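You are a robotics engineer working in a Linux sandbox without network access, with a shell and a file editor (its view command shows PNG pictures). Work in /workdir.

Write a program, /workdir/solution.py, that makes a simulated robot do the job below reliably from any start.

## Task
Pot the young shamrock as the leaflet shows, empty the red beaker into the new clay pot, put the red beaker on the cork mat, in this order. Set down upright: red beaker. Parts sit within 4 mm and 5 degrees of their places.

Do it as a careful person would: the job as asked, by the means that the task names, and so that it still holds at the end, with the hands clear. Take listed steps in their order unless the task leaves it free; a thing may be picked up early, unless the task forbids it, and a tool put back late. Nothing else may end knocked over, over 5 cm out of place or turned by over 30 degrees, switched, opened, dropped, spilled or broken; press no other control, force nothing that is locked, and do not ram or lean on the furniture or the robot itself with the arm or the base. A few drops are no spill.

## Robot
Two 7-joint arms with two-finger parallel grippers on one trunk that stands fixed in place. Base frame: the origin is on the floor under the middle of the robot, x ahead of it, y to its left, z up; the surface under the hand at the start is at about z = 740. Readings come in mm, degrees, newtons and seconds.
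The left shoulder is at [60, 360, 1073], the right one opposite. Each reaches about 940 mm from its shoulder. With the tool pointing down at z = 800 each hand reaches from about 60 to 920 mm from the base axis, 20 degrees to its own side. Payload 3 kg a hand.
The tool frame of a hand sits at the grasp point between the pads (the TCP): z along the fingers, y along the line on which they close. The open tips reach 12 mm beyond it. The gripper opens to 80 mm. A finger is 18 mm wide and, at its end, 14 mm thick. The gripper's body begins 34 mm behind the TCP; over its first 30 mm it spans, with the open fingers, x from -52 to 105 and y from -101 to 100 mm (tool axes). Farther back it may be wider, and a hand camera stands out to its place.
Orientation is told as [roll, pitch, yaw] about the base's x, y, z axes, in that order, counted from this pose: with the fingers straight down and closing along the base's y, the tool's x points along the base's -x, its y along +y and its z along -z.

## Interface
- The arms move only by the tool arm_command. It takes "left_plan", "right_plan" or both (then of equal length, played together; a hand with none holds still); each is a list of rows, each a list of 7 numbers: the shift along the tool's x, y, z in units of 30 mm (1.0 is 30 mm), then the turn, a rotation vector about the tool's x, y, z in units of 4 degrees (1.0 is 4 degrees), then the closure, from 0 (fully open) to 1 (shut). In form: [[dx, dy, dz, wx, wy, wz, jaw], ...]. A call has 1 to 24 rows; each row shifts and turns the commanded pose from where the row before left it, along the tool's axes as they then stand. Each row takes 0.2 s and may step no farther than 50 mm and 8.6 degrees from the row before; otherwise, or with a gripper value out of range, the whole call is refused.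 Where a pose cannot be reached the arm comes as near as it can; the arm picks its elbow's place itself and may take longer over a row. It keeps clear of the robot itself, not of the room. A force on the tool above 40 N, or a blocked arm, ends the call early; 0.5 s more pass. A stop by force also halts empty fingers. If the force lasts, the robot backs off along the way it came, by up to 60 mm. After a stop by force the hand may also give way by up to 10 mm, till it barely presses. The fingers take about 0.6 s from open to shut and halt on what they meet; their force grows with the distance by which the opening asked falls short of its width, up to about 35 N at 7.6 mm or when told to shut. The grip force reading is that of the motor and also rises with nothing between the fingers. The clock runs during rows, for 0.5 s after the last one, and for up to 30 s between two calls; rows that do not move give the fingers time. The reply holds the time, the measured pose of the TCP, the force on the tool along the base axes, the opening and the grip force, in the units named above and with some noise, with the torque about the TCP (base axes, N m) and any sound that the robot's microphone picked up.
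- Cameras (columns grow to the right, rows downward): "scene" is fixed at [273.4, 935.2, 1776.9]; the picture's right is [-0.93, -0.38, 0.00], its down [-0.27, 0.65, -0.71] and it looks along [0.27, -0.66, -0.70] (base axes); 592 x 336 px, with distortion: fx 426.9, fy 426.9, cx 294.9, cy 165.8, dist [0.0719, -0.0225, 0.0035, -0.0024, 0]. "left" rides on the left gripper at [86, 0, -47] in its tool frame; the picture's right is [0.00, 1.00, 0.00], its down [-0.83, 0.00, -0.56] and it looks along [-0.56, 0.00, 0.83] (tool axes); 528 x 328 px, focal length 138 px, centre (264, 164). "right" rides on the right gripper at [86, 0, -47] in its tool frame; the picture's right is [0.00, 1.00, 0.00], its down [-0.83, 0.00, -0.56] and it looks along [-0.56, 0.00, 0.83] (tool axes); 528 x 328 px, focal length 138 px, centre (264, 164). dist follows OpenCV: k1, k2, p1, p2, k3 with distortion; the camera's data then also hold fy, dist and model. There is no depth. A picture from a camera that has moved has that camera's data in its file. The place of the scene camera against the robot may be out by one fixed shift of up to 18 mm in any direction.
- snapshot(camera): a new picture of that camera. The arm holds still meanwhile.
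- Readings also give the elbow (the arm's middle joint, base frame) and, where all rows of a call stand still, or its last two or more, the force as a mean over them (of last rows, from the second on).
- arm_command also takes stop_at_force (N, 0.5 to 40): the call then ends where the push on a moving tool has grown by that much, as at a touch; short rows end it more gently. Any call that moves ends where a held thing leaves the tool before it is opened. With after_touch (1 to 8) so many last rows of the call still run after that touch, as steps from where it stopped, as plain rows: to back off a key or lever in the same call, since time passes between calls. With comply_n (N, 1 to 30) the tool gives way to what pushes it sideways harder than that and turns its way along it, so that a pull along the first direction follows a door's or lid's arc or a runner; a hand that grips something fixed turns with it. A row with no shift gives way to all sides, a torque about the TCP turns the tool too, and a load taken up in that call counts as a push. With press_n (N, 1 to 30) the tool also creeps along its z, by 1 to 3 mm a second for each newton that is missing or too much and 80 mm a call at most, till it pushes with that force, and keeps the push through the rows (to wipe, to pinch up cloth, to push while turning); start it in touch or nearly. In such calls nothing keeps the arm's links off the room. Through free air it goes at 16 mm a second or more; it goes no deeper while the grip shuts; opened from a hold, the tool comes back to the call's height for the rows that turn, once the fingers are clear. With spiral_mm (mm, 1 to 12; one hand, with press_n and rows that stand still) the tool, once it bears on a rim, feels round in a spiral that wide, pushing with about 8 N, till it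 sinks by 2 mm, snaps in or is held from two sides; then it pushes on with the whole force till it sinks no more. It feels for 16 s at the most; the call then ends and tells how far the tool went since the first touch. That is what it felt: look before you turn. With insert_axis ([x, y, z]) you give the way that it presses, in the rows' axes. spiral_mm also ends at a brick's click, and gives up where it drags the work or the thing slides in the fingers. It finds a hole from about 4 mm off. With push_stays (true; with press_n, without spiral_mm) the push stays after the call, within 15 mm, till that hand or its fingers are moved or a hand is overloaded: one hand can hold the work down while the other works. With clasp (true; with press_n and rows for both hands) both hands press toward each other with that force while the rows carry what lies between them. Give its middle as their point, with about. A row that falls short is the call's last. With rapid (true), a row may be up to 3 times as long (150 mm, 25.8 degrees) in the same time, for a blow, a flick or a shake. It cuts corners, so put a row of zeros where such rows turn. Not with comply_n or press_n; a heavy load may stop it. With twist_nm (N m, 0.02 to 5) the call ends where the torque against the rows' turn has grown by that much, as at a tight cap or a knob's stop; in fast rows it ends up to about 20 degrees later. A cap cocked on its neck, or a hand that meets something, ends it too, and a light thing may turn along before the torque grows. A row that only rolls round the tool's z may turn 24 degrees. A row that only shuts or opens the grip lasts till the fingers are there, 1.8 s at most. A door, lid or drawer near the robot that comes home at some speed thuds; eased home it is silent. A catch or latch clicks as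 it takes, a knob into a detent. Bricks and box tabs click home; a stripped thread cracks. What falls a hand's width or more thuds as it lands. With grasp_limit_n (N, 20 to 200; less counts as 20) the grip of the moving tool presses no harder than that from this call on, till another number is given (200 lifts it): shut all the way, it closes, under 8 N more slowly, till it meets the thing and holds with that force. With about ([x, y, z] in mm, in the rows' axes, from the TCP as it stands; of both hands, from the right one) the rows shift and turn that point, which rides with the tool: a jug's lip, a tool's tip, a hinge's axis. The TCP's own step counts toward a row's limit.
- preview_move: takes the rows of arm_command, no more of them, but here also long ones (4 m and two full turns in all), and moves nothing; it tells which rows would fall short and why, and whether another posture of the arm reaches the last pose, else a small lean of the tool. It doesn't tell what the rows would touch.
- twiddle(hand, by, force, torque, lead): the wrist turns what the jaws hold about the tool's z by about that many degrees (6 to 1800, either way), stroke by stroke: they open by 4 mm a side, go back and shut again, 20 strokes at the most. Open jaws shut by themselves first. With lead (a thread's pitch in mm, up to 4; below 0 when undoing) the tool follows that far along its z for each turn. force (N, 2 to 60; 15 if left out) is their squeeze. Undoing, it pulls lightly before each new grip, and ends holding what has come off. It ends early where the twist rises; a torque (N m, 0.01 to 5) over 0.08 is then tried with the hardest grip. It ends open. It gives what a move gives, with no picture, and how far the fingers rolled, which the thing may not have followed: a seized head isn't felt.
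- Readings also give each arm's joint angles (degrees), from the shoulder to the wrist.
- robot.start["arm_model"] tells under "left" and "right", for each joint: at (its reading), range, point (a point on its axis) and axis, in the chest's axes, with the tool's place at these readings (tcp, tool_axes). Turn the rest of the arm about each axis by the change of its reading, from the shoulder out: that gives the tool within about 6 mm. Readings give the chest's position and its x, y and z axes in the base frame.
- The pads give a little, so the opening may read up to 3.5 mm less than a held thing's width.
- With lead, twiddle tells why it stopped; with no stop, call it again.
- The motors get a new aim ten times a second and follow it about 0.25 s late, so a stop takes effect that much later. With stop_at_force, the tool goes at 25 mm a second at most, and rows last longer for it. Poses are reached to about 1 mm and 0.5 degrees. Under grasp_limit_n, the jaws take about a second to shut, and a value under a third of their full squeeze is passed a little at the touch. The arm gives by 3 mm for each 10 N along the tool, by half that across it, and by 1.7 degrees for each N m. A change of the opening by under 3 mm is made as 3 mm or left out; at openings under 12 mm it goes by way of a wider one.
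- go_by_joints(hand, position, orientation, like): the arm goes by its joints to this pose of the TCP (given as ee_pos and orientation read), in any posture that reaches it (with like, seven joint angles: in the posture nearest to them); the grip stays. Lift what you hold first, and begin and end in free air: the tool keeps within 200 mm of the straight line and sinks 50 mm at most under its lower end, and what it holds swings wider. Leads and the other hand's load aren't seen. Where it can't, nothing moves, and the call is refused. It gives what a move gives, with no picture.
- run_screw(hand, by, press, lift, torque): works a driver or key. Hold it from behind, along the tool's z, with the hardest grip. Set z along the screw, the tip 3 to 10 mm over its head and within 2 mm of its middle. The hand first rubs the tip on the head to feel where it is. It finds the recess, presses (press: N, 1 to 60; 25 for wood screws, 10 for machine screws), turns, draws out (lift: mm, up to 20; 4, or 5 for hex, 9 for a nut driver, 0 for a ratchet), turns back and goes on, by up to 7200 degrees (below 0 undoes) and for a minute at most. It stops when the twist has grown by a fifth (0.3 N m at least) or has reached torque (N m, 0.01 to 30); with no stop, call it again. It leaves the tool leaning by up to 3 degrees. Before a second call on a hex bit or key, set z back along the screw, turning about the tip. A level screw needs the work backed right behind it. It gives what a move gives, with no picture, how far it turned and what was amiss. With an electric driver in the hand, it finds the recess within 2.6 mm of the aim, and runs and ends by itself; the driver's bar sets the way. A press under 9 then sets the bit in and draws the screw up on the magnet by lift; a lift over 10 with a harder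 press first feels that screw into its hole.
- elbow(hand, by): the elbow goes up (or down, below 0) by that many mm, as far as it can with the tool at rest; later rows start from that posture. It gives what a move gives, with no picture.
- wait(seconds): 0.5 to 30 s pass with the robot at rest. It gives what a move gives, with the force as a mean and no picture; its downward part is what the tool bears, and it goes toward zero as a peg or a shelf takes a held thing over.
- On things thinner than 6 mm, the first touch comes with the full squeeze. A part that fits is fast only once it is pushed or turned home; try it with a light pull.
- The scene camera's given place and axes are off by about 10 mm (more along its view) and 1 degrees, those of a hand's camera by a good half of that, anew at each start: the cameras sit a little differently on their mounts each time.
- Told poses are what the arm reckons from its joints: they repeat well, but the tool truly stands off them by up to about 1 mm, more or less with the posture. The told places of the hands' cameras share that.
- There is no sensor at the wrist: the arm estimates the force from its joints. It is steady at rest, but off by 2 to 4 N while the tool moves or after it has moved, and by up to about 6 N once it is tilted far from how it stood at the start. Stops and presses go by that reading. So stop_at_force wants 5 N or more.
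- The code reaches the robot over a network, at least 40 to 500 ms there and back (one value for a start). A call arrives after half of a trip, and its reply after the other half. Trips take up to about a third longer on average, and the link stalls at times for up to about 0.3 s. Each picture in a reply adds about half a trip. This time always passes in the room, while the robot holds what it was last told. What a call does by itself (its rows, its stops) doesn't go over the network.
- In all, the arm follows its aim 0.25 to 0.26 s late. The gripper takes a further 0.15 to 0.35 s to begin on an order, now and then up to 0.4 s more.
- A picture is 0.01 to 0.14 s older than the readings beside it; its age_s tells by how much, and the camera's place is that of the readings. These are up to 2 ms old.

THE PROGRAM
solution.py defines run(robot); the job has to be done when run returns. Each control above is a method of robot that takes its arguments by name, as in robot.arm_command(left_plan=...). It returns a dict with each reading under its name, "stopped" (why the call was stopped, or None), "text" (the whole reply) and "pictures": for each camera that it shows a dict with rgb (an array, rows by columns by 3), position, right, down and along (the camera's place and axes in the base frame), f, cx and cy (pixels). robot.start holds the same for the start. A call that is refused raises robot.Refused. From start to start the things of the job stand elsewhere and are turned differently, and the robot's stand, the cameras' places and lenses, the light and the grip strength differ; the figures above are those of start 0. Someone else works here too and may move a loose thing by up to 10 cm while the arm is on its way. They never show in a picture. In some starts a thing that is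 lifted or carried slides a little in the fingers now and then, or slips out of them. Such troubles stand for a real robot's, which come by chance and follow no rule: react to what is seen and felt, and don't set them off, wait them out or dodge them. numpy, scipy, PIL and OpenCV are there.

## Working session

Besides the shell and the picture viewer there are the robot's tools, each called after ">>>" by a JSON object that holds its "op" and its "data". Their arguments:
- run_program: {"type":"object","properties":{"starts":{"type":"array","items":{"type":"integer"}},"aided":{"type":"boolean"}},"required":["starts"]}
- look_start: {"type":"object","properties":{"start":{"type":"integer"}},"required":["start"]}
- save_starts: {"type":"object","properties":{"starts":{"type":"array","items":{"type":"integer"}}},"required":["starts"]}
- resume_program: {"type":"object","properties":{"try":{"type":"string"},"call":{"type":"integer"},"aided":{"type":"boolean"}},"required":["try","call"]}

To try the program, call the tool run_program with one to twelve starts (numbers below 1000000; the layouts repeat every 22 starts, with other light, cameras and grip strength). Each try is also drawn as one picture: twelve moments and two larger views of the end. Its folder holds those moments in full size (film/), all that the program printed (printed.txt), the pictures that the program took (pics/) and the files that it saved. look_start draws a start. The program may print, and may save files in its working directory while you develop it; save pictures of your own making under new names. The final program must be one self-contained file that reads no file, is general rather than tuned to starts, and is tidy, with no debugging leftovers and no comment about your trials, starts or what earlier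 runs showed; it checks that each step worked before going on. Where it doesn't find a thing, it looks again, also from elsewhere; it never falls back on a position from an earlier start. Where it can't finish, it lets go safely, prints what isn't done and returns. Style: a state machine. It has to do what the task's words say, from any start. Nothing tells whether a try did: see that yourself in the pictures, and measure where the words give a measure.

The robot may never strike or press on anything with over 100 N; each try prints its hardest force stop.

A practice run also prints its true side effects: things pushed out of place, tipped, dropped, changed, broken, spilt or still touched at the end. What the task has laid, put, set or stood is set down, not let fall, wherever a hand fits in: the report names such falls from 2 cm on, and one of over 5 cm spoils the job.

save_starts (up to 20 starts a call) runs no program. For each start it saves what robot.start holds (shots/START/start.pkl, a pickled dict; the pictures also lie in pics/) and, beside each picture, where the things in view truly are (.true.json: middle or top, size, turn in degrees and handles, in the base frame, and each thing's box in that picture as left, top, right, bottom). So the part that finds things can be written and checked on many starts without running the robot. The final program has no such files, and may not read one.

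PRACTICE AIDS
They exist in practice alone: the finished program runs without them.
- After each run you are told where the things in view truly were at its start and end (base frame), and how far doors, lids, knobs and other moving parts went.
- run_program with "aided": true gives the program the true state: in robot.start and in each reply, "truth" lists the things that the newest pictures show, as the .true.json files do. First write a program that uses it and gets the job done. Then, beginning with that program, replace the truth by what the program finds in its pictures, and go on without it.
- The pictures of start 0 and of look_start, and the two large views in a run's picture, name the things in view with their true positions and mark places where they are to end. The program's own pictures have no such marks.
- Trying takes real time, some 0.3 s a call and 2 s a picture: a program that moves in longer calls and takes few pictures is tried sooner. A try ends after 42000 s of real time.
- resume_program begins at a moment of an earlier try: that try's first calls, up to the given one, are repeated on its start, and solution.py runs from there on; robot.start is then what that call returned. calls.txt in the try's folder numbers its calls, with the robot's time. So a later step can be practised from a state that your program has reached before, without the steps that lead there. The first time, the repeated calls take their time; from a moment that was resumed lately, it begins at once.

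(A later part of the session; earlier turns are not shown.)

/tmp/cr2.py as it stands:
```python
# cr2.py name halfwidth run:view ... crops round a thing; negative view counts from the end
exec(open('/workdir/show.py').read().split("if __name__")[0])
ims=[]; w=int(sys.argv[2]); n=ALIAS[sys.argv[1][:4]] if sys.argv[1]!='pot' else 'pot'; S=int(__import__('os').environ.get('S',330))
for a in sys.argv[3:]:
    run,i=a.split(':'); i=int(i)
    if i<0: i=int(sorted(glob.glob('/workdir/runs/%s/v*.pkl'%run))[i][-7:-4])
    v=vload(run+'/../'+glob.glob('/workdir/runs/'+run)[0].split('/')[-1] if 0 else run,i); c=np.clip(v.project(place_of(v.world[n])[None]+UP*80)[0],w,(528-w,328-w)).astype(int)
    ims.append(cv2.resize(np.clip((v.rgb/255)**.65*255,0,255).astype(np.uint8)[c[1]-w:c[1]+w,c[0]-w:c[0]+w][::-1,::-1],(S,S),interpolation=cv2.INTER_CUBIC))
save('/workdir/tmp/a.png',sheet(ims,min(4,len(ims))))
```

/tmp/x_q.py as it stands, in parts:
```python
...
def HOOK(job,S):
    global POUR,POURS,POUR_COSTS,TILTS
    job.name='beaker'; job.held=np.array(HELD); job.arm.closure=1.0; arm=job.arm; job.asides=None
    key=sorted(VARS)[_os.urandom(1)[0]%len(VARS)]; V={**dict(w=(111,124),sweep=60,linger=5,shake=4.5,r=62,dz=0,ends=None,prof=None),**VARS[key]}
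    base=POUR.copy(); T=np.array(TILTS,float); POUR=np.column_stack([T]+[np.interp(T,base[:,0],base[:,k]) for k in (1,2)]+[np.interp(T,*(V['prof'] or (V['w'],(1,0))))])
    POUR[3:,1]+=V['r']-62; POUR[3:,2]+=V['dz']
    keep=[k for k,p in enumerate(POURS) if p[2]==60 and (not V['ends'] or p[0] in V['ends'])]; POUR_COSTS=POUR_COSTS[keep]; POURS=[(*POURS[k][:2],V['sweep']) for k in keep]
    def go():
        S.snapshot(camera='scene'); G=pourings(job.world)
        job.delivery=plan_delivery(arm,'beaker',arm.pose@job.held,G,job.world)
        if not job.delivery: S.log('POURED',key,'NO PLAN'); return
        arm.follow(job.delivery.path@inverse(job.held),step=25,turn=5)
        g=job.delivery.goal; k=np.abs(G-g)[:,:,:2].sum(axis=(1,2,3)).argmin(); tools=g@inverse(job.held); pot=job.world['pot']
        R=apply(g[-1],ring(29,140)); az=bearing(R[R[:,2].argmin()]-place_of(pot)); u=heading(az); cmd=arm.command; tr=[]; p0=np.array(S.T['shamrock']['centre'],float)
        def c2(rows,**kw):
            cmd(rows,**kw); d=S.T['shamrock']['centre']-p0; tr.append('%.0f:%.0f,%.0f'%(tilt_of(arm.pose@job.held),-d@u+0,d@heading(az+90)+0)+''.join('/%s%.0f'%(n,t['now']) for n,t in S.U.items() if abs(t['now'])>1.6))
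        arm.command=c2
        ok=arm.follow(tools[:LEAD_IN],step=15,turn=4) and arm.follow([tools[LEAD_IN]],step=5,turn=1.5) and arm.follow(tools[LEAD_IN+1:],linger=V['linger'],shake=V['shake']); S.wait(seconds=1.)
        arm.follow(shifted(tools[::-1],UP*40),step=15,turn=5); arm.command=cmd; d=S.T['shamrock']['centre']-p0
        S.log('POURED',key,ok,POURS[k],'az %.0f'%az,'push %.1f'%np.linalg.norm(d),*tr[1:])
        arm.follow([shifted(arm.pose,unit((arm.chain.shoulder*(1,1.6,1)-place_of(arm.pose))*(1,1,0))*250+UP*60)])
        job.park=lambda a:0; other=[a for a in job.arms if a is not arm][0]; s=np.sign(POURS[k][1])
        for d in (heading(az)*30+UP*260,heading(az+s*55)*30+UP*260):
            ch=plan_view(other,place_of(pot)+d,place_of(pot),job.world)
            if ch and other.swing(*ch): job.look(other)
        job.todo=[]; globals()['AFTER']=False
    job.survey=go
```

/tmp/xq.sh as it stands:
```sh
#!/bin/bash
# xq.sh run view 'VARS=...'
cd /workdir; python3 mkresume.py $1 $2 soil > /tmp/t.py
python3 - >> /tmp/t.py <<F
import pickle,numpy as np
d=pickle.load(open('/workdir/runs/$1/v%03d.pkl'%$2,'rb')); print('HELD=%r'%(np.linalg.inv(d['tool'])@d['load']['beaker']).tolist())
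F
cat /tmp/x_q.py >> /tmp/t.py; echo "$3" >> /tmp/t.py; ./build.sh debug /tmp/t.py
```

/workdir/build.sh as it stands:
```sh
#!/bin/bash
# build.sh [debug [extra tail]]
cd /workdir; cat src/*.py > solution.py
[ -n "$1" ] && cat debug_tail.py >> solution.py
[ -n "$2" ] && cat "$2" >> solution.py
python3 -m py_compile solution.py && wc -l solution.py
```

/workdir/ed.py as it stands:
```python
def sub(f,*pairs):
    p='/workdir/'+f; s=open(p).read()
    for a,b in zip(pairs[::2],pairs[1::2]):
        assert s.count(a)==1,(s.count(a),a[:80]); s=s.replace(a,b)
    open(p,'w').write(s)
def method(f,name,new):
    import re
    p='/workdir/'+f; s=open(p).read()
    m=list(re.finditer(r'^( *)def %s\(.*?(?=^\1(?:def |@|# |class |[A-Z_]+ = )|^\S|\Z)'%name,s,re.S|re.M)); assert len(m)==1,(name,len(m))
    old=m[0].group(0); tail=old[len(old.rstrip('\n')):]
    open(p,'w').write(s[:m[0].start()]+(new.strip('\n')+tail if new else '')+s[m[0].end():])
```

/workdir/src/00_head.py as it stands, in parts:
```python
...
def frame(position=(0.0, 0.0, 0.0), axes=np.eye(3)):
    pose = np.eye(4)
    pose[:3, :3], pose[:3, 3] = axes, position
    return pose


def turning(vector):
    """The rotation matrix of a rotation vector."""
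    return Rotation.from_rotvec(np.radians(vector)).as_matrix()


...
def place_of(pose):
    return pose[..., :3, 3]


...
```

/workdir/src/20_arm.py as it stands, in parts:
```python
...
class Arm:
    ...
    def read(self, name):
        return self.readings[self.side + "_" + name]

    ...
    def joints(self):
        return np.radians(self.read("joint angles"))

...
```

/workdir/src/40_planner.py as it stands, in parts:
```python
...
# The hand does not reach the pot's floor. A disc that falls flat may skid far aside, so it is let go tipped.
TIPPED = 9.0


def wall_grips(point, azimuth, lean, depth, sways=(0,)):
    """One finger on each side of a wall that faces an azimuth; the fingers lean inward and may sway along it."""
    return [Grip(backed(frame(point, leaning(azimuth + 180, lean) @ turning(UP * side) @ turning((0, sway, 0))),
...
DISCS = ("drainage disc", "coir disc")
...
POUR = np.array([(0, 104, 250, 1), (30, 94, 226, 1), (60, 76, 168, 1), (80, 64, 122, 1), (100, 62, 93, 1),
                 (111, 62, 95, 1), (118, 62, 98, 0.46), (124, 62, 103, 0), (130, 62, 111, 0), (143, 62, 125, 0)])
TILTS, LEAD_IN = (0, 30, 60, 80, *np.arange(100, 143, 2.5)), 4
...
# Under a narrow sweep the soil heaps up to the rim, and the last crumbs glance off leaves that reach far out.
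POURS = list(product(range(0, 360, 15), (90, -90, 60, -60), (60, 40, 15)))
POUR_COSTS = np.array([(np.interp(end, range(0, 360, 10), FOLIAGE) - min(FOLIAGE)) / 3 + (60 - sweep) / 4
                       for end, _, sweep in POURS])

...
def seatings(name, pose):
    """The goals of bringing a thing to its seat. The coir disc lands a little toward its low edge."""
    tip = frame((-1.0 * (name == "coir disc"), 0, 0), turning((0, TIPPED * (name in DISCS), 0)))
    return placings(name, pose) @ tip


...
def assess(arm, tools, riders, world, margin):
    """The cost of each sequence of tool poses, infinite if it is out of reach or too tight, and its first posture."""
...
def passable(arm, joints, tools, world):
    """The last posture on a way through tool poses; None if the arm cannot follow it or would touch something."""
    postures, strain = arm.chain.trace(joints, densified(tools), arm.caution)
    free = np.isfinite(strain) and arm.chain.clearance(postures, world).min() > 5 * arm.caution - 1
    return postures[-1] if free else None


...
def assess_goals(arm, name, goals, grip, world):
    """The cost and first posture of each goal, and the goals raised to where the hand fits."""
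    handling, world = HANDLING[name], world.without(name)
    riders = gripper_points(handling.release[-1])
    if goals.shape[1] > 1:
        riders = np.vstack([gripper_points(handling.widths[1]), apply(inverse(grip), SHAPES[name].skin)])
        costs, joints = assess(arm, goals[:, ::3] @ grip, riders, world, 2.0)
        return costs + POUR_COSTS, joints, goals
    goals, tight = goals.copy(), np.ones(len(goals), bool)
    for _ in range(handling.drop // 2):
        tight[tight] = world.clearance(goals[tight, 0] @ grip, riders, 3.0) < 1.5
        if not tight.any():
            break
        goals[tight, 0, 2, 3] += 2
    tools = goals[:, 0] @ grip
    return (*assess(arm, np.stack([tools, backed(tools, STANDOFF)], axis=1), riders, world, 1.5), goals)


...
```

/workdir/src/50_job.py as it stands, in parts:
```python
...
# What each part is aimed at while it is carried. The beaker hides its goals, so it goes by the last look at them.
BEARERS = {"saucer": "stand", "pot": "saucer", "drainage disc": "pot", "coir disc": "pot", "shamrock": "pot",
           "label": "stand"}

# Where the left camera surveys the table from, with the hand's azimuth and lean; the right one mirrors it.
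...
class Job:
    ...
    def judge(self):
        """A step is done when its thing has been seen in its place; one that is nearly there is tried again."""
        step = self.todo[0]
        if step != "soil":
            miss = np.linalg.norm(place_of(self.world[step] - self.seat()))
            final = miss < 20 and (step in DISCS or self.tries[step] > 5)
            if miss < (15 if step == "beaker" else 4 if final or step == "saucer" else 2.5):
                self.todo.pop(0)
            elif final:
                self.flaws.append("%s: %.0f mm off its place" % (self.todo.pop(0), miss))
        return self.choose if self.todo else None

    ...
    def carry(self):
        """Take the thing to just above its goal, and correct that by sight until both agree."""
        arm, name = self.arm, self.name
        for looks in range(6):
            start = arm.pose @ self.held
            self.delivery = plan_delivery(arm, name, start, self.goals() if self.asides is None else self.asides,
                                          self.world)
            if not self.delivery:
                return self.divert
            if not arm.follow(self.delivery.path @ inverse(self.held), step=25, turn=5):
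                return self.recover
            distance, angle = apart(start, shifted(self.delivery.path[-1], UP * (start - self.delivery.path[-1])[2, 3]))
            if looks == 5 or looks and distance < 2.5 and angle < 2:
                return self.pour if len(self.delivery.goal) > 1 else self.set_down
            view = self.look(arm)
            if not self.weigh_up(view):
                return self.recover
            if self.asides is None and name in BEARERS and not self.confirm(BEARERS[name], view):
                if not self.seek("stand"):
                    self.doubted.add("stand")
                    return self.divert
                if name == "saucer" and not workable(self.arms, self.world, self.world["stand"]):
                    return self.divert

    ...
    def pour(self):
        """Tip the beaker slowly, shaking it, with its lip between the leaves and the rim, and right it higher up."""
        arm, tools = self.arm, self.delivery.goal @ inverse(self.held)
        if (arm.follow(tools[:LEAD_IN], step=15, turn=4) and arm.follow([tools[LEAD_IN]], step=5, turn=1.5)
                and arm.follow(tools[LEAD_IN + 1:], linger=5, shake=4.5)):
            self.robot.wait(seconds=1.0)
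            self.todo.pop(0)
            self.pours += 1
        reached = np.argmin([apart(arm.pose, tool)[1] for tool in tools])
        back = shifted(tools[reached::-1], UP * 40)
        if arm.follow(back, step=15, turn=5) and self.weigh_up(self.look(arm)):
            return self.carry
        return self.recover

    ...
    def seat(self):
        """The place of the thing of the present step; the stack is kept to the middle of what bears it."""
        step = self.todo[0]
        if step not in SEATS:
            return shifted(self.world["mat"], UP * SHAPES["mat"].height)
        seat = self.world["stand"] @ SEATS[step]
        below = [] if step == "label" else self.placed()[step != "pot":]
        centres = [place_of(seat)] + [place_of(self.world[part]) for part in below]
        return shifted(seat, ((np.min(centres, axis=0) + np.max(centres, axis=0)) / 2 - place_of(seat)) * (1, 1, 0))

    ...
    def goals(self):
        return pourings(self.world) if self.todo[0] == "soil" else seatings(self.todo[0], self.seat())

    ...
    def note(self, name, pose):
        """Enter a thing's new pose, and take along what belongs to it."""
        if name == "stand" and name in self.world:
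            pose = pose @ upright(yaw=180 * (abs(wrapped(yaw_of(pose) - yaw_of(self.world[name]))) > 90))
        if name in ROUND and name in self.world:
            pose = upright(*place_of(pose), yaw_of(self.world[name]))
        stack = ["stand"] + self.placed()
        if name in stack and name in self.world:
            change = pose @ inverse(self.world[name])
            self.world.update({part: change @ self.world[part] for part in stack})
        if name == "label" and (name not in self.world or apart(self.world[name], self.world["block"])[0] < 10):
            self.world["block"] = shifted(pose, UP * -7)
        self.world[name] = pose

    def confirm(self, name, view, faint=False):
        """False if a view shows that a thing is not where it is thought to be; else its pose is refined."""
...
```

```bash
cd /workdir; python3 - <<'E'
s=open('/tmp/x_q.py').read()
s=s.replace("    POUR[3:,1]+=V['r']-62; POUR[3:,2]+=V['dz']\n","    J=np.random.default_rng(list(_os.urandom(4))).normal(0,.4,2); POUR[3:,1]+=V['r']-62+J[0]; POUR[3:,2]+=V['dz']+J[1]\n")
s=s.replace("        job.todo=[]; globals()['AFTER']=False","        job.todo=[]; globals()['AFTER']=False")
open('/tmp/x_q.py','w').write(s)
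E
/tmp/xq.sh 087_start8 72 'VARS=dict(d=dict(prof=((113,124,131),(1,.3,0)),sweep=80,linger=6))'
```

```text
1732 solution.py
```

>>> {"op": "resume_program", "data": {"try": "087_start8", "call": 222, "aided": true}}

```text
start 8: the program ran to its end; ended at 460 s after 17 calls; force stops 0; side effects: rp beaker is still touched; picture: runs/093_start8/film.png
truly, at the start (base frame, mm): wooden pot stand middle [644.0, -73.0, 750.0], turned -92.0 degrees; yellow name label middle [609.0, -264.0, 769.0], turned -98.0 degrees; glazed saucer middle [855.0, 298.0, 753.0], turned -52.0 degrees; new clay pot middle [633.0, 181.0, 783.0], turned 176.0 degrees; drainage disc middle [805.0, 76.0, 746.0], turned 131.0 degrees; coir disc middle [857.0, -25.0, 747.0], turned -115.0 degrees; young shamrock middle [901.0, -130.0, 763.0], turned -116.0 degrees; red beaker middle [705.0, -257.0, 810.0], turned -72.0 degrees; cork mat top [732.0, -480.0, 745.0], turned -73.0 degrees; little label block middle [609.0, -264.0, 750.0], turned -98.0 degrees
truly, at the end (base frame, mm): wooden pot stand middle [644.0, -73.0, 750.0], turned -92.0 degrees; yellow name label middle [557.0, -71.0, 769.0], turned -92.0 degrees; glazed saucer middle [659.0, -74.0, 759.0], turned -110.0 degrees; new clay pot middle [660.0, -73.0, 795.0], turned 174.0 degrees; young shamrock middle [661.0, -75.0, 807.0], turned -105.0 degrees; red beaker middle [534.0, -296.0, 1031.0], turned -77.0 degrees; cork mat top [732.0, -480.0, 745.0], turned -73.0 degrees; fifth young leaf tuft middle [636.0, -85.0, 878.0], turned to -0.3 degrees (shut -45.0, open 60.0); first young leaf tuft middle [662.0, -105.0, 873.0], turned to 0.5 degrees (shut -45.0, open 60.0); second young leaf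 tuft middle [688.0, -82.0, 878.0], turned to -0.7 degrees (shut -45.0, open 60.0); fourth young leaf tuft middle [645.0, -55.0, 880.0], turned to -0.5 degrees (shut -45.0, open 60.0); third young leaf tuft middle [674.0, -54.0, 883.0], turned to -0.7 degrees (shut -45.0, open 60.0); little label block middle [609.0, -264.0, 750.0], turned -98.0 degrees; cork mat middle [732.0, -480.0, 743.0], turned -73.0 degrees
truly, parts that move: second young leaf tuft turns from -45 (shut) to 60 (open) degrees: -0.7 at the start, -0.9 to -0.7 on the way, -0.7 at the end; first young leaf tuft turns from -45 (shut) to 60 (open) degrees: 0.7 at the start, 0.5 to 0.7 on the way, 0.5 at the end; third young leaf tuft turns from -45 (shut) to 60 (open) degrees: 0.5 at the start, -0.7 to 0.5 on the way, -0.7 at the end; fifth young leaf tuft turns from -45 (shut) to 60 (open) degrees: -0.3 at the start, -0.3 to -0.3 on the way, -0.3 at the end; fourth young leaf tuft turns from -45 (shut) to 60 (open) degrees: -0.7 at the start, -0.7 to -0.5 on the way, -0.5 at the end
```

>>> {"op": "resume_program", "data": {"try": "087_start8", "call": 222, "aided": true}}

```text
start 8: the program ran to its end; ended at 460 s after 17 calls; force stops 0; side effects: rp beaker is still touched; picture: runs/094_start8/film.png
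truly, at the start (base frame, mm): wooden pot stand middle [644.0, -73.0, 750.0], turned -92.0 degrees; yellow name label middle [609.0, -264.0, 769.0], turned -98.0 degrees; glazed saucer middle [855.0, 298.0, 753.0], turned -52.0 degrees; new clay pot middle [633.0, 181.0, 783.0], turned 176.0 degrees; drainage disc middle [805.0, 76.0, 746.0], turned 131.0 degrees; coir disc middle [857.0, -25.0, 747.0], turned -115.0 degrees; young shamrock middle [901.0, -130.0, 763.0], turned -116.0 degrees; red beaker middle [705.0, -257.0, 810.0], turned -72.0 degrees; cork mat top [732.0, -480.0, 745.0], turned -73.0 degrees; little label block middle [609.0, -264.0, 750.0], turned -98.0 degrees
truly, at the end (base frame, mm): wooden pot stand middle [644.0, -73.0, 750.0], turned -92.0 degrees; yellow name label middle [557.0, -71.0, 769.0], turned -92.0 degrees; glazed saucer middle [659.0, -74.0, 759.0], turned -110.0 degrees; new clay pot middle [660.0, -73.0, 795.0], turned 174.0 degrees; young shamrock middle [662.0, -75.0, 807.0], turned -104.0 degrees; red beaker middle [533.0, -294.0, 1032.0], turned -78.0 degrees; cork mat top [732.0, -480.0, 745.0], turned -73.0 degrees; fifth young leaf tuft middle [636.0, -85.0, 878.0], turned to -0.3 degrees (shut -45.0, open 60.0); first young leaf tuft middle [662.0, -105.0, 873.0], turned to 0.5 degrees (shut -45.0, open 60.0); second young leaf tuft middle [688.0, -82.0, 878.0], turned to -0.6 degrees (shut -45.0, open 60.0); fourth young leaf tuft middle [645.0, -55.0, 880.0], turned to -0.5 degrees (shut -45.0, open 60.0); third young leaf tuft middle [674.0, -54.0, 883.0], turned to -0.7 degrees (shut -45.0, open 60.0); little label block middle [609.0, -264.0, 750.0], turned -98.0 degrees; cork mat middle [732.0, -480.0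, 743.0], turned -73.0 degrees
truly, parts that move: second young leaf tuft turns from -45 (shut) to 60 (open) degrees: -0.7 at the start, -1.4 to -0.6 on the way, -0.6 at the end; first young leaf tuft turns from -45 (shut) to 60 (open) degrees: 0.7 at the start, 0.5 to 0.7 on the way, 0.5 at the end; third young leaf tuft turns from -45 (shut) to 60 (open) degrees: 0.5 at the start, -0.7 to 0.5 on the way, -0.7 at the end; fifth young leaf tuft turns from -45 (shut) to 60 (open) degrees: -0.3 at the start, -0.3 to -0.3 on the way, -0.3 at the end; fourth young leaf tuft turns from -45 (shut) to 60 (open) degrees: -0.7 at the start, -0.7 to -0.5 on the way, -0.5 at the end
```

```bash
cd /workdir; grep -h POURED runs/09[34]*/log.txt | cut -c1-260;  S=380 python3 /tmp/cr2.py pot 75 093_start8:1 094_start8:1 094_start8:2
```

```text
453.0 #12 POURED d True (135, -60, 80) az 30 push 2.0 100:0,0 109:0,0 117:0,0 125:1,1 134:1,1 143:2,1 110:2,1 0:2,1
452.9 #12 POURED d True (135, -60, 80) az 30 push 1.0 100:0,0 109:0,0 117:0,0 125:1,1 134:1,1 142:1,1 110:1,1 0:1,1
```

View /workdir/tmp/a.png

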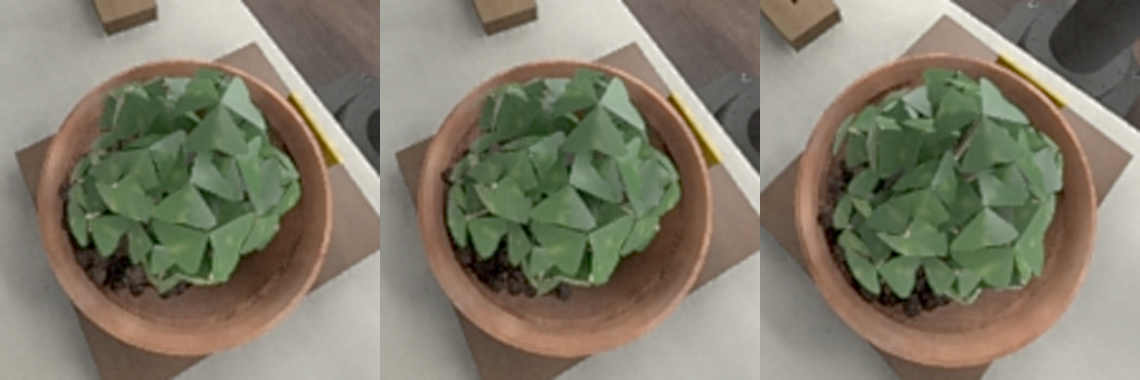

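```bash
cd /workdir; cat src/30_eyes.py
```

```text
# ------------------------------------------------------------------------------------------------------ vision

# Spans of hue, saturation and brightness, all from logarithms of the colour against that of the table top.
ANY = (-999.0, 999.0)
COLOURS = {
    "stand": ((20, 42), (0.17, 0.45), (-2.2, -0.35)),
    "wood": ((10, 55), (0.07, 0.6), ANY),
    "saucer": ((174, 200), (0.17, 9.0), ANY),
    "glaze": ((150, 215), (0.06, 9.0), ANY),
    "pot": ((21, 37), (0.38, 9.0), ANY),
    "lit clay": ((15, 42), (0.22, 9.0), (-0.45, 9.0)),
    "drainage disc": ((28, 80), (0.027, 0.13), (-1.3, 9.0)),
    "pale": (ANY, (-1.0, 0.25), (-1.3, 9.0)),
    "coir disc": ((39, 52), (0.42, 0.85), ANY),
    "shamrock": (ANY, (-1.0, 0.25), (-9.0, -0.7)),
    "black": (ANY, ANY, (-9.0, -2.2)),
    "leaves": ((108, 150), (0.2, 9.0), ANY),
    "label": ((71, 92), (0.45, 9.0), ANY),
    "block": ((38, 57), (0.18, 0.46), (-2.0, -0.38)),
    "beaker": ((0, 19), (0.36, 9.0), ANY),
    "mat": ((50, 63), (0.29, 0.5), (-0.8, 0.3)),
    "leaflet": (ANY, (-1.0, 0.3), (-0.3, 9.0)),
}

# What tells the inside of an outline from the outside, where that is not just the thing's colour against white.
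TONES = {"stand": {"wood": 1}, "saucer": {"glaze": 1}, "pot": {"pot": 1, "lit clay": 1, "leaflet": -0.5},
         "drainage disc": {"drainage disc": 0.5, "pale": 0.5},
         "shamrock": {"shamrock": 1, "black": 1, "leaves": 1, "leaflet": -0.5}}

# How each thing is searched for: the colour and height of slices through it, and the turns to try.
SEARCHES = {
    "saucer": ([("saucer", 25)], [0]),
    "pot": ([("pot", 10), ("pot", 45), ("pot", 84)], [0]),
    "beaker": ([("beaker", 10), ("beaker", 70), ("beaker", 135)], [0]),
    "stand": ([("stand", 20)], range(0, 180, 5)),
    "mat": ([("mat", 5)], range(0, 90, 5)),
    "shamrock": ([("shamrock", 8), ("leaves", 80), ("leaves", 100)], [0]),
    "label": ([("label", 22), ("label", 40)], range(-180, 0, 8)),
    "leaflet": ([("leaflet", 130), ("leaflet", 180), ("leaflet", 230)], range(-114, -65, 3)),
    "coir disc": ([("coir disc", 12)], [0]),
}
TABLE_REGION = ((500.0, 1130.0), (-660.0, 660.0))
LEAFLET_REGION = ((840.0, 1200.0), (-660.0, 660.0))

# How far a fit may shift and turn a pose along and about its own axes.
RESTING = (20.0, 20.0, 0.0, 0.0, 0.0, 10.0)
NUDGED = (3.0, 3.0, 0.0, 0.0, 0.0, 1.0)
MOUNTED = (4.0, 4.0, 8.0, 0.6, 0.6, 0.6)

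# How many pixels from an outline its edges are looked for, round by round.
NEAR = (6, 4, 2, 1.5)
FAR = (14, 9, *NEAR)
WIDE = (32, 22, *FAR)

# The radius of the shamrock's leaves as seen from straight above, all the way round from its x axis.
FOLIAGE = (43.1, 43.4, 46.0, 49.2, 44.6, 36.5, 39.9, 44.7, 44.6, 46.8, 49.2, 47.0, 42.3, 37.9, 41.2, 41.6, 42.9, 44.0,
           46.4, 43.3, 39.9, 41.7, 42.3, 43.6, 46.8, 47.5, 44.5, 37.7, 38.1, 42.9, 42.4, 43.5, 45.0, 48.4, 40.5, 40.4)
LOWEST_LEAF, FOLIAGE_HEIGHT, FOLIAGE_EYE = 38.0, 80.0, 240.0
HOLES = np.vstack([ring(0, 0, 1), ring(16, 0, 6)])

# A measured pose, the share of what was looked at that bears it out, and how many points of it were in sight.
Fit = namedtuple("Fit", "pose support count")
SURE, GONE, FEW = 0.55, 0.3, 40
NEAREST = 30.0


class Camera:
    """What has been learnt about a hand camera: its true seat on the mount, and the colour it gives the table."""

    def __init__(self):
        self.mount, self.white = np.eye(4), None


class View:
    """One picture of a hand camera."""

    def __init__(self, picture, camera, tool, opening, load=None):
        self.rgb, self.camera, self.tool, self.opening = picture["rgb"].astype(np.float32), camera, tool, opening
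        self.load = load or World()
        self.told = frame(apply(tool, LENS[None])[0], np.column_stack([picture[k] for k in ("right", "down", "along")]))
        self.focal, self.centre = picture["f"], np.array([picture["cx"], picture["cy"]]) - 0.5
        self.maps = {}

    @property
    def eye(self):
        return place_of(self.told @ self.camera.mount)

    def project(self, points, mount=None):
        """The pixels of points; those behind the camera land far outside of the picture."""
        pose = self.told @ (self.camera.mount if mount is None else mount)
        local = (points - place_of(pose)) @ pose[:3, :3]
        return np.clip(local[..., :2] / np.maximum(local[..., 2:], 1e-3) * self.focal + self.centre, -2e4, 2e4)

    def likeness(self, colour, softness=1.0):
        """How much each pixel looks like a colour, from 0 to 1."""
        if (colour, softness) not in self.maps:
            rgb = cv2.GaussianBlur(self.rgb, (0, 0), 0.6) / self.camera.white
            red, green, blue = np.moveaxis(np.log(rgb + 0.02), -1, 0)
            hue = (np.degrees(np.arctan2(green - blue, red - green)) + 90) % 360 - 90
            features = hue, np.hypot(green - blue, red - green), np.log(rgb.mean(axis=-1) + 0.02)
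            result = np.ones_like(hue)
            for feature, (low, high), soft in zip(features, COLOURS[colour], (5.0, 0.008 + 0.12 * features[1], 0.2)):
                result *= np.clip(0.5 + np.minimum(feature - low, high - feature) / (soft * softness), 0.0, 1.0)
            self.maps[colour, softness] = result.astype(np.float32)
        return self.maps[colour, softness]

    def unhidden(self, margin, subject=None):
        """1 where the own gripper, grown by a margin, and its load, unless that is the subject, hide nothing."""
        mask = np.ones(self.rgb.shape[:2], np.float32)
        solids = [apply(self.tool, corners(np.array(box) + (-margin, margin)))
                  for box in fingers(self.opening) + [((-20, 20), (-100, 100), (-40, -34))]]
        solids += [apply(pose, SHAPES[name].skin) for name, pose in self.load.without(subject).items()]
        for solid in solids:
            cv2.fillConvexPoly(mask, cv2.convexHull(np.rint(self.project(solid)).astype(np.int32)), 0.0)
        return mask

    @staticmethod
    def sample(image, pixels):
        return map_coordinates(image, [pixels[..., 1], pixels[..., 0]], order=1)

    def in_sight(self, points, world):
        """Whether no thing stands between each point and the camera."""
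        lengths = np.minimum(np.arange(3.0, 300.0, 3.0), np.linalg.norm(self.eye - points, axis=1)[:, None])
        rays = points[:, None] + unit(self.eye - points)[:, None] * lengths[..., None]
        return world.distance(rays, 2.0, table=False).min(axis=1, initial=2.0) > 0.5

    def shown(self, points, world):
        """The pixels of those points that nothing hides."""
        pixels = self.project(points)
        return pixels[(self.sample(self.unhidden(2), pixels) > 0.99) & self.in_sight(points, world)]

    def outline(self, name, pose, world):
        """Points of a thing on its outline, as far as nothing hides them, with their pixels and outward normals."""
        unhidden = cv2.erode(self.unhidden(1.5, name), np.ones((3, 3)), borderValue=0)
        parts, polygons = [(np.zeros((0, 3)), np.zeros((0, 2)))], []
        for hull in SHAPES[name].hulls:
            hull = hull[apply(inverse(self.told) @ pose, hull)[:, 2] > NEAREST / 3]
            if len(hull) < 4:
                continue
            pixels = self.project(apply(pose, hull)).astype(np.float32)
            loop = cv2.convexHull(pixels, returnPoints=False)[:, 0]
            loop = np.append(loop, loop[0])
            shares = np.linspace(0, 1, 32, endpoint=False)[:, None, None]
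            points = (hull[loop[:-1]] * (1 - shares) + hull[loop[1:]] * shares).swapaxes(0, 1).reshape(-1, 3)
            steps = np.repeat(np.diff(pixels[loop], axis=0), len(shares), axis=0)
            track = self.project(apply(pose, points)).clip(0, unhidden.shape[::-1])
            walked = np.concatenate([[0.0], np.cumsum(np.linalg.norm(np.diff(track, axis=0), axis=1) + 1e-6)])
            marks = np.arange(0.5, walked[-1], max(1.5, walked[-1] / 250))
            points = np.column_stack([np.interp(marks, walked, axis) for axis in points.T])
            parts.append((points, unit(steps[np.searchsorted(walked, marks) - 1][:, ::-1] * (1, -1))))
            polygons.append(pixels[loop])
        points, normals = (np.vstack(column) for column in zip(*parts))
        placed = apply(pose, points)
        pixels = self.project(placed)
        free = np.minimum(*(self.sample(unhidden, pixels + side * normals) for side in (3, -3))) > 0.99
        free &= apply(inverse(self.told), placed)[:, 2] > NEAREST
        free &= (points[:, 2] < LOWEST_LEAF) | (name != "shamrock")
        for polygon in polygons if len(polygons) > 1 else []:
            free &= np.array([cv2.pointPolygonTest(polygon, tuple(p), False) < 0 for p in pixels + normals], bool)
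        free[free] = self.in_sight(placed[free], world.without(name))
        return points[free], pixels[free], normals[free]

    def edges(self, colour, pixels, normals, reach):
        """How far along each normal the colour ends, and where such an edge was found."""
        steps = np.arange(-reach - 3, reach + 3.01, 0.25)
        line = pixels[:, None] + steps[:, None] * normals[:, None]
        rgb = np.stack([self.sample(self.rgb[..., c], line) for c in range(3)], axis=-1)
        rgb = 3 * rgb - 2 * self.camera.white * np.mean(rgb / self.camera.white, axis=-1, keepdims=True)
        tones = TONES.get(colour, {colour: 1, "leaflet": -0.5})
        inner = np.minimum(1.0, sum(share * self.likeness(tone, 6) for tone, share in tones.items()))
        like = np.cumsum(self.sample(inner, line), axis=1)
        contrast = np.linalg.norm(rgb[:, 15:-9] - rgb[:, 9:-15], axis=-1)
        ending = (like[:, 9:-15] - like[:, :-24] - like[:, 24:] + like[:, 15:-9]) / 9
        peak = np.zeros(contrast.shape, bool)
        peak[:, 1:-1] = (contrast[:, 1:-1] >= contrast[:, :-2]) & (contrast[:, 1:-1] >= contrast[:, 2:])
        score = peak * (contrast > 4) * (ending > 0.05) * ending * contrast
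        score *= 1 - 0.4 * (steps[12:-12] / reach) ** 2
        best = score.argmax(axis=1).clip(1, score.shape[1] - 2)
        before, top, after = (np.take_along_axis(contrast, best[:, None] + k, axis=1)[:, 0] for k in (-1, 0, 1))
        fraction = np.clip(0.5 * (before - after) / np.minimum(before - 2 * top + after, -1e-6), -1, 1)
        return steps[best + 12] + 0.25 * fraction, score.max(axis=1, initial=0.0) > 0


def grid_of(region, cell):
    return np.stack(np.meshgrid(*(np.arange(low, high, cell) for low, high in region), indexing="ij"), axis=-1)


def raised(grid, z):
    return np.concatenate([grid, np.full(grid.shape[:-1] + (1,), float(z))], axis=-1)


def learn_white(views):
    """The table top is the commonest pale colour at the table's height."""
    points = raised(grid_of(((540, 900), (-500, 500)), 8), TABLE).reshape(-1, 3)
    samples = []
    for view in views:
        pixels = view.project(points)
        pixels = pixels[view.sample(view.unhidden(12), pixels) > 0.99]
        samples.append(np.column_stack([view.sample(view.rgb[..., c], pixels) for c in range(3)]))
    samples = np.vstack(samples)
    white = np.median(samples, axis=0)
    for _ in range(3):
        white = np.median(samples[np.ptp(np.log((samples + 2) / white), axis=1) < 0.08], axis=0)
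    return white


def search(name, views, world, region=TABLE_REGION, base=TABLE, margin=2.0):
    """The free place where slices through a thing best match its colours in the views, and how well they do."""
    slices, yaws = SEARCHES[name]
    shape, cell = SHAPES[name], 8.0 if name == "leaflet" else 3.0
    grid = grid_of(region, cell)
    half = int(shape.radius / cell) + 8
    local = grid_of([(-half * cell, (half + 0.5) * cell)] * 2, cell)
    scores = np.zeros((len(yaws),) + grid.shape[:2], np.float32)
    for colour, height in slices:
        points = raised(grid, base + height)
        total, weight = np.zeros(grid.shape[:2], np.float32), np.zeros(grid.shape[:2], np.float32)
        for view in views:
            pixels = view.project(points).astype(np.float32)
            trust = cv2.remap(view.unhidden(margin), pixels, None, cv2.INTER_LINEAR)
            trust *= (300 / np.linalg.norm(points - view.eye, axis=-1)) ** 2
            total += trust * cv2.remap(view.likeness(colour), pixels, None, cv2.INTER_LINEAR)
            weight += trust
        plan = total / (weight + 0.05)
        for score, yaw in zip(scores, yaws):
            section = raised(local, height) @ turning(UP * yaw)
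            solid = shape.distance(section) < cell * 0.6
            inside = cv2.fillConvexPoly(np.zeros(solid.shape, np.uint8), cv2.convexHull(
                cv2.findNonZero(solid.astype(np.uint8))), 1)
            gap = cv2.distanceTransform(1 - inside, cv2.DIST_L2, 3)
            around = (gap > 1.5) & (gap < 5)
            if name == "leaflet":
                # Only the ends of a board tell it from what lies before and behind it.
                around &= np.abs(section[..., 0]) > 215
                inside[np.abs(section[..., 0]) < 165] = 0
            kernel = inside / inside.sum() - 0.7 * around / around.sum()
            score += cv2.filter2D(plan, -1, kernel.astype(np.float32), borderType=cv2.BORDER_CONSTANT) / len(slices)
    scores[:, world.without(name, "mat", "block").distance(raised(grid, base + 10), 30.0, table=False) < 8] = 0
    turn, row, column = np.unravel_index(scores.argmax(), scores.shape)
    return upright(*grid[row, column], base, yaws[turn]), float(scores.max())


def fit(views, world, freedom, reaches=NEAR, cameras=(), about=None):
    """Fit the outlines of some things, and the mounts of some cameras, to the edges in the views.

    The freedom of each thing is told along and about its own axes, or those of the frame given as about.
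    """
    starts = {**{name: world[name] for name in freedom}, **{camera: camera.mount for camera in cameras}}
    spreads = {**freedom, **dict.fromkeys(cameras, MOUNTED)}
    unknowns = [(key, axis) for key in starts for axis in np.flatnonzero(spreads[key])]
    values = np.zeros(len(unknowns))

    def pose_at(key, values):
        change = np.zeros(6)
        for (owner, axis), value in zip(unknowns, values):
            if owner == key:
                change[axis] = value * spreads[key][axis]
        pivot = starts[key] if about is None else about
        return pivot @ frame(change[:3], turning(change[3:])) @ inverse(pivot) @ starts[key]

    def misses(group, values):
        view, name, points, targets, normals = group
        mount = pose_at(view.camera, values) if view.camera in cameras else None
        return np.sum((view.project(apply(pose_at(name, values), points), mount) - targets) * normals, axis=1)

    for reach in reaches:
        groups, counts = [], dict.fromkeys(freedom, 0)
        for view, name in product(views, freedom):
            points, pixels, normals = view.outline(name, pose_at(name, values), world)
            # From very near, a millimetre is more than a pixel and counts as the unit of error.
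            zoom = np.maximum(1.0, view.focal / np.linalg.norm(apply(pose_at(name, values), points) - view.eye, axis=1))
            offsets, found = view.edges(name, pixels, normals, reach * (np.median(zoom) if len(zoom) else 1.0))
            counts[name] += len(points)
            targets = pixels + offsets[:, None] * normals
            groups.append((view, name, points[found], targets[found], (normals / zoom[:, None])[found]))
        errors = np.concatenate([misses(group, values) for group in groups])
        slopes = np.column_stack([np.concatenate([
            (misses(group, values + 0.01 * nudge) - misses(group, values)) / 0.01
            if key in (group[1], group[0].camera) else np.zeros(len(group[2])) for group in groups])
            for (key, _), nudge in zip(unknowns, np.eye(len(unknowns)))])
        step = np.zeros(len(unknowns))
        for scale in reach * np.array([1.0, 0.5, 0.3, 0.2, 0.2]):
            weighted = slopes.T / (1 + ((errors + slopes @ step) / scale) ** 2)
            step = -np.linalg.solve(weighted @ slopes + 10 * np.eye(len(step)), weighted @ errors + 10 * values)
        values += step
        for camera in cameras:
            camera.mount = pose_at(camera, values)
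    close = dict.fromkeys(freedom, 0)
    for group in groups:
        close[group[1]] += int(np.sum(np.abs(misses(group, values)) < 0.9))
    return {name: Fit(pose_at(name, values), close[name] / max(counts[name], 1), counts[name]) for name in freedom}


def darkness(views, world, points):
    """How dark some points look in red, against the table, in the views that show them; 0 if none does."""
    levels = np.concatenate([view.sample(view.rgb[..., 0], view.shown(points, world)) / view.camera.white[0]
                             for view in views])
    return 1 - np.median(levels) if len(levels) else 0.0


def fit_holes(views, region, base):
    """The drainage disc's pose from its seven holes: its colour is too like that of the table."""
    grid, patch = grid_of(region, 1.0), raised(grid_of([(-19, 20)] * 2, 1.0), 0)
    fits = []
    for view in views:
        pixels = view.project(raised(grid, base + SHAPES["drainage disc"].height)).astype(np.float32)
        plan = np.log(cv2.remap(view.rgb[..., 1], pixels, None, cv2.INTER_LINEAR) + 5)
        spread = np.sqrt(np.abs(cv2.blur(plan ** 2, (39, 39)) - cv2.blur(plan, (39, 39)) ** 2) + 1e-4)
        for yaw in range(0, 60, 6):
            holes = np.exp(-np.sum((patch[..., None, :] - apply(upright(yaw=yaw), HOLES)) ** 2, axis=-1) / 7).sum(-1)
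            match = cv2.filter2D(plan, -1, (holes.mean() - holes) / (holes.std() * holes.size)) / spread
            place = np.average(grid.reshape(-1, 2), axis=0, weights=np.exp(40 * (match - match.max())).ravel())
            fits.append(Fit(upright(*place, base), float(match.max()), match.size))
    return max(fits, key=lambda each: each.support)


def fit_foliage(view, pose):
    """The shamrock's pose from the outline of its leaves in a view from above."""
    known = np.fft.rfft(FOLIAGE)[:len(FOLIAGE) // 2] * 2 / len(FOLIAGE)
    circles = np.array([ring(radius, FOLIAGE_HEIGHT, 180) for radius in np.arange(28.25, 58.0, 0.5)])
    # This measure of green is blind to both the grey of the table and the red of the pot.
    green = view.rgb / view.camera.white @ (-0.31, 1.0, -0.69) * cv2.dilate(view.likeness("leaves"), np.ones((5, 5)))
    place = place_of(pose)
    usual = max(np.median(view.sample(green, view.project(circles[:16] + place))), 0.03)
    cover = green / np.maximum(cv2.dilate(green, np.ones((5, 5))), 0.4 * usual)
    for _ in range(6):
        covered = np.clip((view.sample(cover, view.project(circles + place)) - 0.3) / 0.4, 0.0, 1.0)
        outline = 28 + 0.5 * np.maximum.accumulate(covered[::-1]).sum(axis=0)
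        seen = np.fft.rfft(outline)[:len(known)] * 2 / len(outline)
        matches = np.fft.irfft(np.concatenate([[0, 0], (seen * known.conj())[2:]]), 360) * 180
        yaw = matches.argmax()
        offset = seen[1] - known[1] * np.exp(-1j * np.radians(yaw))
        place = place + (offset.real, -offset.imag, 0.0)
    likeness = matches.max() / (np.linalg.norm(seen[2:]) * np.linalg.norm(known[2:]) + 1e-6)
    return Fit(upright(*place, yaw), likeness ** 2 * (abs(seen[0] - known[0]) < 10), len(outline))


def surroundings(pose, span):
    return [(centre - span, centre + span) for centre in place_of(pose)[:2]]


def fit_leaves(view, world):
    """How much green there is where the shamrock's leaves are thought to be."""
    pose = world["shamrock"]
    heart = view.shown(apply(pose, np.vstack([ring(30, 90, 30), ring(20, 105, 30)])), world.without("shamrock"))
    green = cv2.dilate(view.likeness("leaves"), np.ones((5, 5)))
    return Fit(pose, view.sample(green, heart).sum() / max(len(heart), 1), len(heart))


def measure(name, view, world, freedom=NUDGED, about=None):
    """The pose of a thing near the place where it is thought to be."""
    if name == "drainage disc" and name not in view.load:
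        return fit_holes([view], surroundings(world[name], 30), world[name][2, 3])
    # The camera's own height is a little uncertain, so a thing may seem to float; its size tells how far it is.
    floating, best = np.maximum(freedom, (0, 0, 3, 0, 0, 0)), None
    for reaches in [NEAR] if freedom is NUDGED else [NEAR, FAR, WIDE]:
        if not best or best.support < 0.8:
            result = fit([view], world, {name: floating}, reaches, about=about)[name]
            best = result if not best or result.support > best.support + 0.03 else best
    return best._replace(pose=shifted(best.pose, UP * (world[name] - best.pose)[2, 3] * (not freedom[2])))
```

```bash
cd /workdir; cat /tmp/q1.py; python3 /tmp/q1.py 081 085 087
```

```text
import sys,re,glob,pickle,numpy as np
for pre in sys.argv[1:]:
  for d in sorted(glob.glob('/workdir/runs/%s*'%pre)):
    try: L=open(d+'/log.txt').read()
    except: continue
    m=re.search(r'POUR \((\S+), (\S+), (\S+)\) az (\S+) .*TRUEMISS \((\S+),(\S+)\)',L); e=re.search(r'END .*',L)
    if not m or not e: continue
    M={k:np.array([float(a),float(b)]) for k,a,b in re.findall(r'(\w+) \((\S+),(\S+)\)',e[0])}
    T=pickle.load(open(sorted(glob.glob(d+'/v*.pkl'))[-1],'rb'))['truth']; a=np.radians(float(m[4])-T['stand']['yaw']); u=np.array([np.cos(a),np.sin(a)]); v=np.array([-u[1],u[0]])*np.sign(float(m[2]))
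    b=np.array([float(m[5]),float(m[6])]); s=M['sham']-b; n=np.linalg.norm
    print(d[14:].ljust(12),m[1].rjust(3),m[2].rjust(3),m[3],'az',m[4].rjust(4),'push %4.1f %4.1f'%(-s@u,s@v),'| before %.1f after %.1f rel.pot %.1f |'%(n(b),n(M['sham']),n(M['sham']-M['pot'])),' '.join('%s %.1f'%(k,n(M[k])) for k in ('sauc','pot','drai','coir','labe','beak')))
081_start0   270 -60 60 az  -94 push  1.0  0.0 | before 6.1 after 6.5 rel.pot 5.5 | sauc 0.4 pot 1.1 drai 8.0 coir 4.6 labe 0.2 beak 1.0
081_start1   270 -60 60 az  -85 push  1.0 -0.1 | before 3.3 after 3.1 rel.pot 2.2 | sauc 1.5 pot 1.5 drai 1.0 coir 3.7 labe 0.4 beak 1.0
081_start2   255 -60 60 az  -85 push  1.9 -1.2 | before 2.1 after 3.2 rel.pot 1.5 | sauc 1.3 pot 1.9 drai 0.9 coir 2.7 labe 0.4 beak 2.1
081_start3   225 -60 40 az  -12 push  2.2 -0.5 | before 3.3 after 1.0 rel.pot 0.0 | sauc 1.0 pot 1.0 drai 4.3 coir 2.5 labe 0.7 beak 1.0
081_start4   210 -60 60 az    9 push  1.0 -0.2 | before 1.8 after 2.6 rel.pot 2.2 | sauc 2.2 pot 1.4 drai 2.2 coir 3.5 labe 0.8 beak 2.0
081_start5   120 -60 60 az  -83 push  1.0 -0.2 | before 0.6 after 0.8 rel.pot 1.0 | sauc 1.5 pot 0.6 drai 2.4 coir 0.6 labe 0.4 beak 1.4
085_start10  120 -60 60 az  -91 push  5.0  2.0 | before 3.5 after 7.2 rel.pot 7.1 | sauc 0.3 pot 1.8 drai 4.8 coir 3.4 labe 0.5 beak 6.3
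085_start11  120 -60 60 az  -92 push  1.0  0.0 | before 0.4 after 1.3 rel.pot 1.4 | sauc 0.8 pot 1.3 drai 3.4 coir 2.5 labe 0.3 beak 1.0
085_start6   135 -60 60 az   -4 push  1.0  0.1 | before 3.0 after 2.4 rel.pot 0.0 | sauc 2.4 pot 2.4 drai 3.3 coir 3.0 labe 0.6 beak 2.0
085_start7   210 -60 60 az  -99 push  1.0  0.2 | before 2.0 after 1.3 rel.pot 2.8 | sauc 2.7 pot 2.9 drai 2.7 coir 1.2 labe 0.9 beak 1.0
085_start9    60 -60 60 az   18 push  1.9 -0.7 | before 0.4 after 1.6 rel.pot 1.0 | sauc 1.1 pot 0.6 drai 1.2 coir 1.9 labe 1.1 beak 1.0
087_start10  120 -60 60 az  -90 push  1.0 -0.1 | before 2.0 after 1.2 rel.pot 1.0 | sauc 0.3 pot 0.8 drai 0.9 coir 1.2 labe 1.9 beak 2.2
087_start12  270 -60 60 az  -90 push  1.0 -1.0 | before 2.0 after 1.7 rel.pot 2.1 | sauc 1.0 pot 1.0 drai 1.8 coir 1.0 labe 1.2 beak 2.2
087_start13   45 -60 60 az  -99 push  1.2 -0.8 | before 2.6 after 4.0 rel.pot 1.4 | sauc 1.3 pot 2.6 drai 3.2 coir 2.5 labe 0.6 beak 0.0
087_start14    0  60 60 az   84 push  1.0 -0.1 | before 2.2 after 2.7 rel.pot 1.0 | sauc 1.7 pot 2.0 drai 3.7 coir 2.9 labe 0.1 beak 7.2
087_start15  120 -60 60 az  -84 push  2.9 -1.3 | before 3.2 after 3.0 rel.pot 2.3 | sauc 1.9 pot 1.1 drai 0.5 coir 3.2 labe 0.9 beak 1.4
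087_start8   135 -60 60 az   30 push  1.4  0.4 | before 3.4 after 3.2 rel.pot 3.7 | sauc 1.1 pot 0.6 drai 2.0 coir 2.5 labe 1.1 beak 2.2
```

```bash
cd /workdir; python3 - <<'E'
from ed import *
sub('src/40_planner.py',
'''                 (111, 62, 95, 1), (118, 62, 98, 0.46), (124, 62, 103, 0), (130, 62, 111, 0), (143, 62, 125, 0)])''',
'''                 (113, 62, 96, 1), (118, 62, 98, 0.68), (124, 62, 103, 0.3), (131, 62, 112, 0), (143, 62, 125, 0)])''',
'''(90, -90, 60, -60), (60, 40, 15)))''','''(90, -90, 60, -60), (100, 80, 55, 20)))''',
'''/ 3 + (60 - sweep) / 4
''','''/ 3 + ((100 - sweep) / 21) ** 2
''',
'''    """The goals of bringing a thing to its seat. The coir disc lands a little toward its low edge."""
    tip = frame((-1.0 * (name == "coir disc"), 0, 0), turning((0, TIPPED * (name in DISCS), 0)))
''','''    """The goals of bringing a thing to its seat."""
    tip = frame((-DRIFTS.get(name, 0.0), 0, 0), turning((0, TIPPED * (name in DISCS), 0)))
''',
'''TIPPED = 9.0
''','''TIPPED = 9.0

# How far things move along their x while they are let go: away from a hand at the rim, or toward a low edge.
DRIFTS = {"saucer": -0.7, "pot": -0.5, "coir disc": 1.2}
''',
'''        costs, joints = assess(arm, goals[:, ::3] @ grip, riders, world, 2.0)
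''','''        costs, joints = assess(arm, goals[:, ::3] @ grip, riders, world, 2.0)
        for k in np.flatnonzero(np.isfinite(costs)):
            costs[k] += np.inf if passable(arm, joints[k], goals[k] @ grip, world) is None else 0.0
''')
sub('src/50_job.py',
'''BEARERS = {"saucer": "stand", "pot": "saucer", "drainage disc": "pot", "coir disc": "pot", "shamrock": "pot",
           "label": "stand"}
''','''BEARERS = {"saucer": ["stand"], "pot": ["stand", "saucer"], "drainage disc": ["stand", "pot"],
           "coir disc": ["stand", "pot"], "shamrock": ["stand", "pot"], "label": ["stand"], "beaker": []}

# How far a thing may sit from its place, and how near those are brought that are easy to take up again.
TOLERANCE = 4.0
AIMS = {"pot": 2.2, "shamrock": 2.0, "label": 2.5}
''',
'''            if miss < (15 if step == "beaker" else 4 if final or step == "saucer" else 2.5):
''','''            if miss < (TOLERANCE if final else AIMS.get(step, TOLERANCE)):
''',
'''            if self.asides is None and name in BEARERS and not self.confirm(BEARERS[name], view):
''','''            if self.asides is None and not all(self.confirm(bearer, view) for bearer in BEARERS[name]):
''',
'''linger=5, shake''','''linger=6, shake''',
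'''((np.min(centres, axis=0) + np.max(centres, axis=0)) / 2 - place_of(seat))''','''(np.mean(centres, axis=0) - place_of(seat))''',
'''self.world[part] for part in stack})''','''self.world[part] for part in stack[stack.index(name):]})''',
'''"""Enter a thing's new pose, and take along what belongs to it."""''','''"""Enter a thing's new pose, and take along what it bears or belongs to."""''')
E
cat /tmp/st2.py | head -30; timeout 560 python3 /tmp/pl1.py 0 1 5 7 11 13 15 18 19
```

```text
import re,glob,sys,numpy as np,collections
R=collections.defaultdict(list); E=r'e\(([-\d.]+),([-\d.]+)'
for f in sum([sorted(glob.glob('/workdir/runs/%s*/log.txt'%p)) for p in sys.argv[1:]],[]):
    held=None; st=None; n=f.split('start')[1].split('/')[0]; last=None
    for l in open(f):
        m=re.search(r'choose == ([\w ]+): ([\w ]+?) (left|right)',l)
        if m: name=m[2]; last=None
        m=re.search(r'weigh_up v(\d+) True o\S+ prior'+E+r'.*? s([\d.]+)/\d+ '+E,l)
        if m: held=(m[1],np.array([float(m[k]) for k in ((5,6) if float(m[4])>.55 else (2,3))]),float(m[4]))
        m=re.search(r'confirm v(\d+) (\w+) True s([\d.]+)/\d+ '+E,l)
        if m:
            e=np.array([float(m[4]),float(m[5])])
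            if held and held[0]==m[1]: last=(*(held[1]-e),n,m[1],held[2])
            if m[2]=='stand': st=(m[1],e)
        if 'REL' in l and last and name!='beaker': R['aim '+name].append(last); last=None
        m=re.search(r'examine v(\d+) ([\w ]+?) True s?([\d.]+)\S* '+E,l)
        if m and st and st[0]==m[1]: R['check '+m[2]].append((*(np.array([float(m[4]),float(m[5])])-st[1]),n,m[1],float(m[3])))
for k in sorted(R):
    a=np.array([x[:2] for x in R[k]]); d=np.hypot(*a.T)
    print('%-20s n%d mean %.1f %.1f rms %.2f %.2f'%(k,len(a),*a.mean(0),*np.sqrt((a**2).mean(0))),' '.join('%s:v%s(%.1f,%.1f)s%.2f'%(*R[k][i][2:4],*a[i],R[k][i][4]) for i in np.argsort(-d)[:4]))
0 sauc:r1=6 pot:l1=3 drai:l1=6[dr>600,120]r5=7 (27s) coir:l1=5[co>600,120]r5=7 (22s) sham:r2=5 labe:l0=7 soil:r0=5[be>600,120]r0=9(15,-60,80) (14s) beak:r0=4 
1 sauc:r1=7 pot:l1=3 drai:r7=11 coir:l1=5[co>560,160]r8=9 (22s) sham:r2=5 labe:l0=5 soil:r0=4[be>560,-40]r0=9(15,-60,80) (13s) beak:r0=4 
5 sauc:r1=7 pot:l1=3[po>600,180]r1=3 drai:l1=5[dr>560,180]r8=9 (35s) coir:l1=5[co>560,180]r8=9 (23s) sham:r0=4 labe:l0=5 soil:r0=12(15,-60,80) beak:r0=5 
7 sauc:l1=9 pot:l0=3 drai:l5=9 coir:l5=9 sham:r2=5 labe:l0=6 soil:r0=9(0,-60,80) beak:r0=4 
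11 sauc:r1=6 pot:l1=3 drai:l1=5[dr>560,160]r8=9 (34s) coir:l1=5[co>560,160]r8=9 (25s) sham:r0=3 labe:l0=5 soil:r0=10(0,-60,80) beak:r0=4 
13 sauc:r1=6 pot:r0=3 drai:l1=5[dr>600,120]r1=6 (42s) coir:l0=7[co>640,80]r1=6 (21s) sham:r0=3 labe:r4=10 soil:r0=8(345,-60,80) beak:r0=4 
15 sauc:r1=6 pot:l0=4 drai:l1=6[dr>580,140]r5=7 (29s) coir:l1=5[co>560,160]r5=7 (26s) sham:r0=4 labe:l0=6 soil:r0=10(15,-60,80) beak:r0=4 
18 sauc:r1=6 pot:r1=7 drai:l1=5[dr>640,80]r1=6 (26s) coir:l1=5[co>600,120]r1=6 (35s) sham:r0=4 labe:r4=9 soil:r0=9(45,-60,100) beak:r0=4 
19 sauc:r1=6 pot:l0=2 drai:l1=7 coir:l10=12[co>540,180]l0=6 (28s) sham:r0=4[be>720,-200]r2=5 labe:r0=3[be>660,-200]r4=10 soil:r0=7(285,-60,80) beak:r0=4 
```

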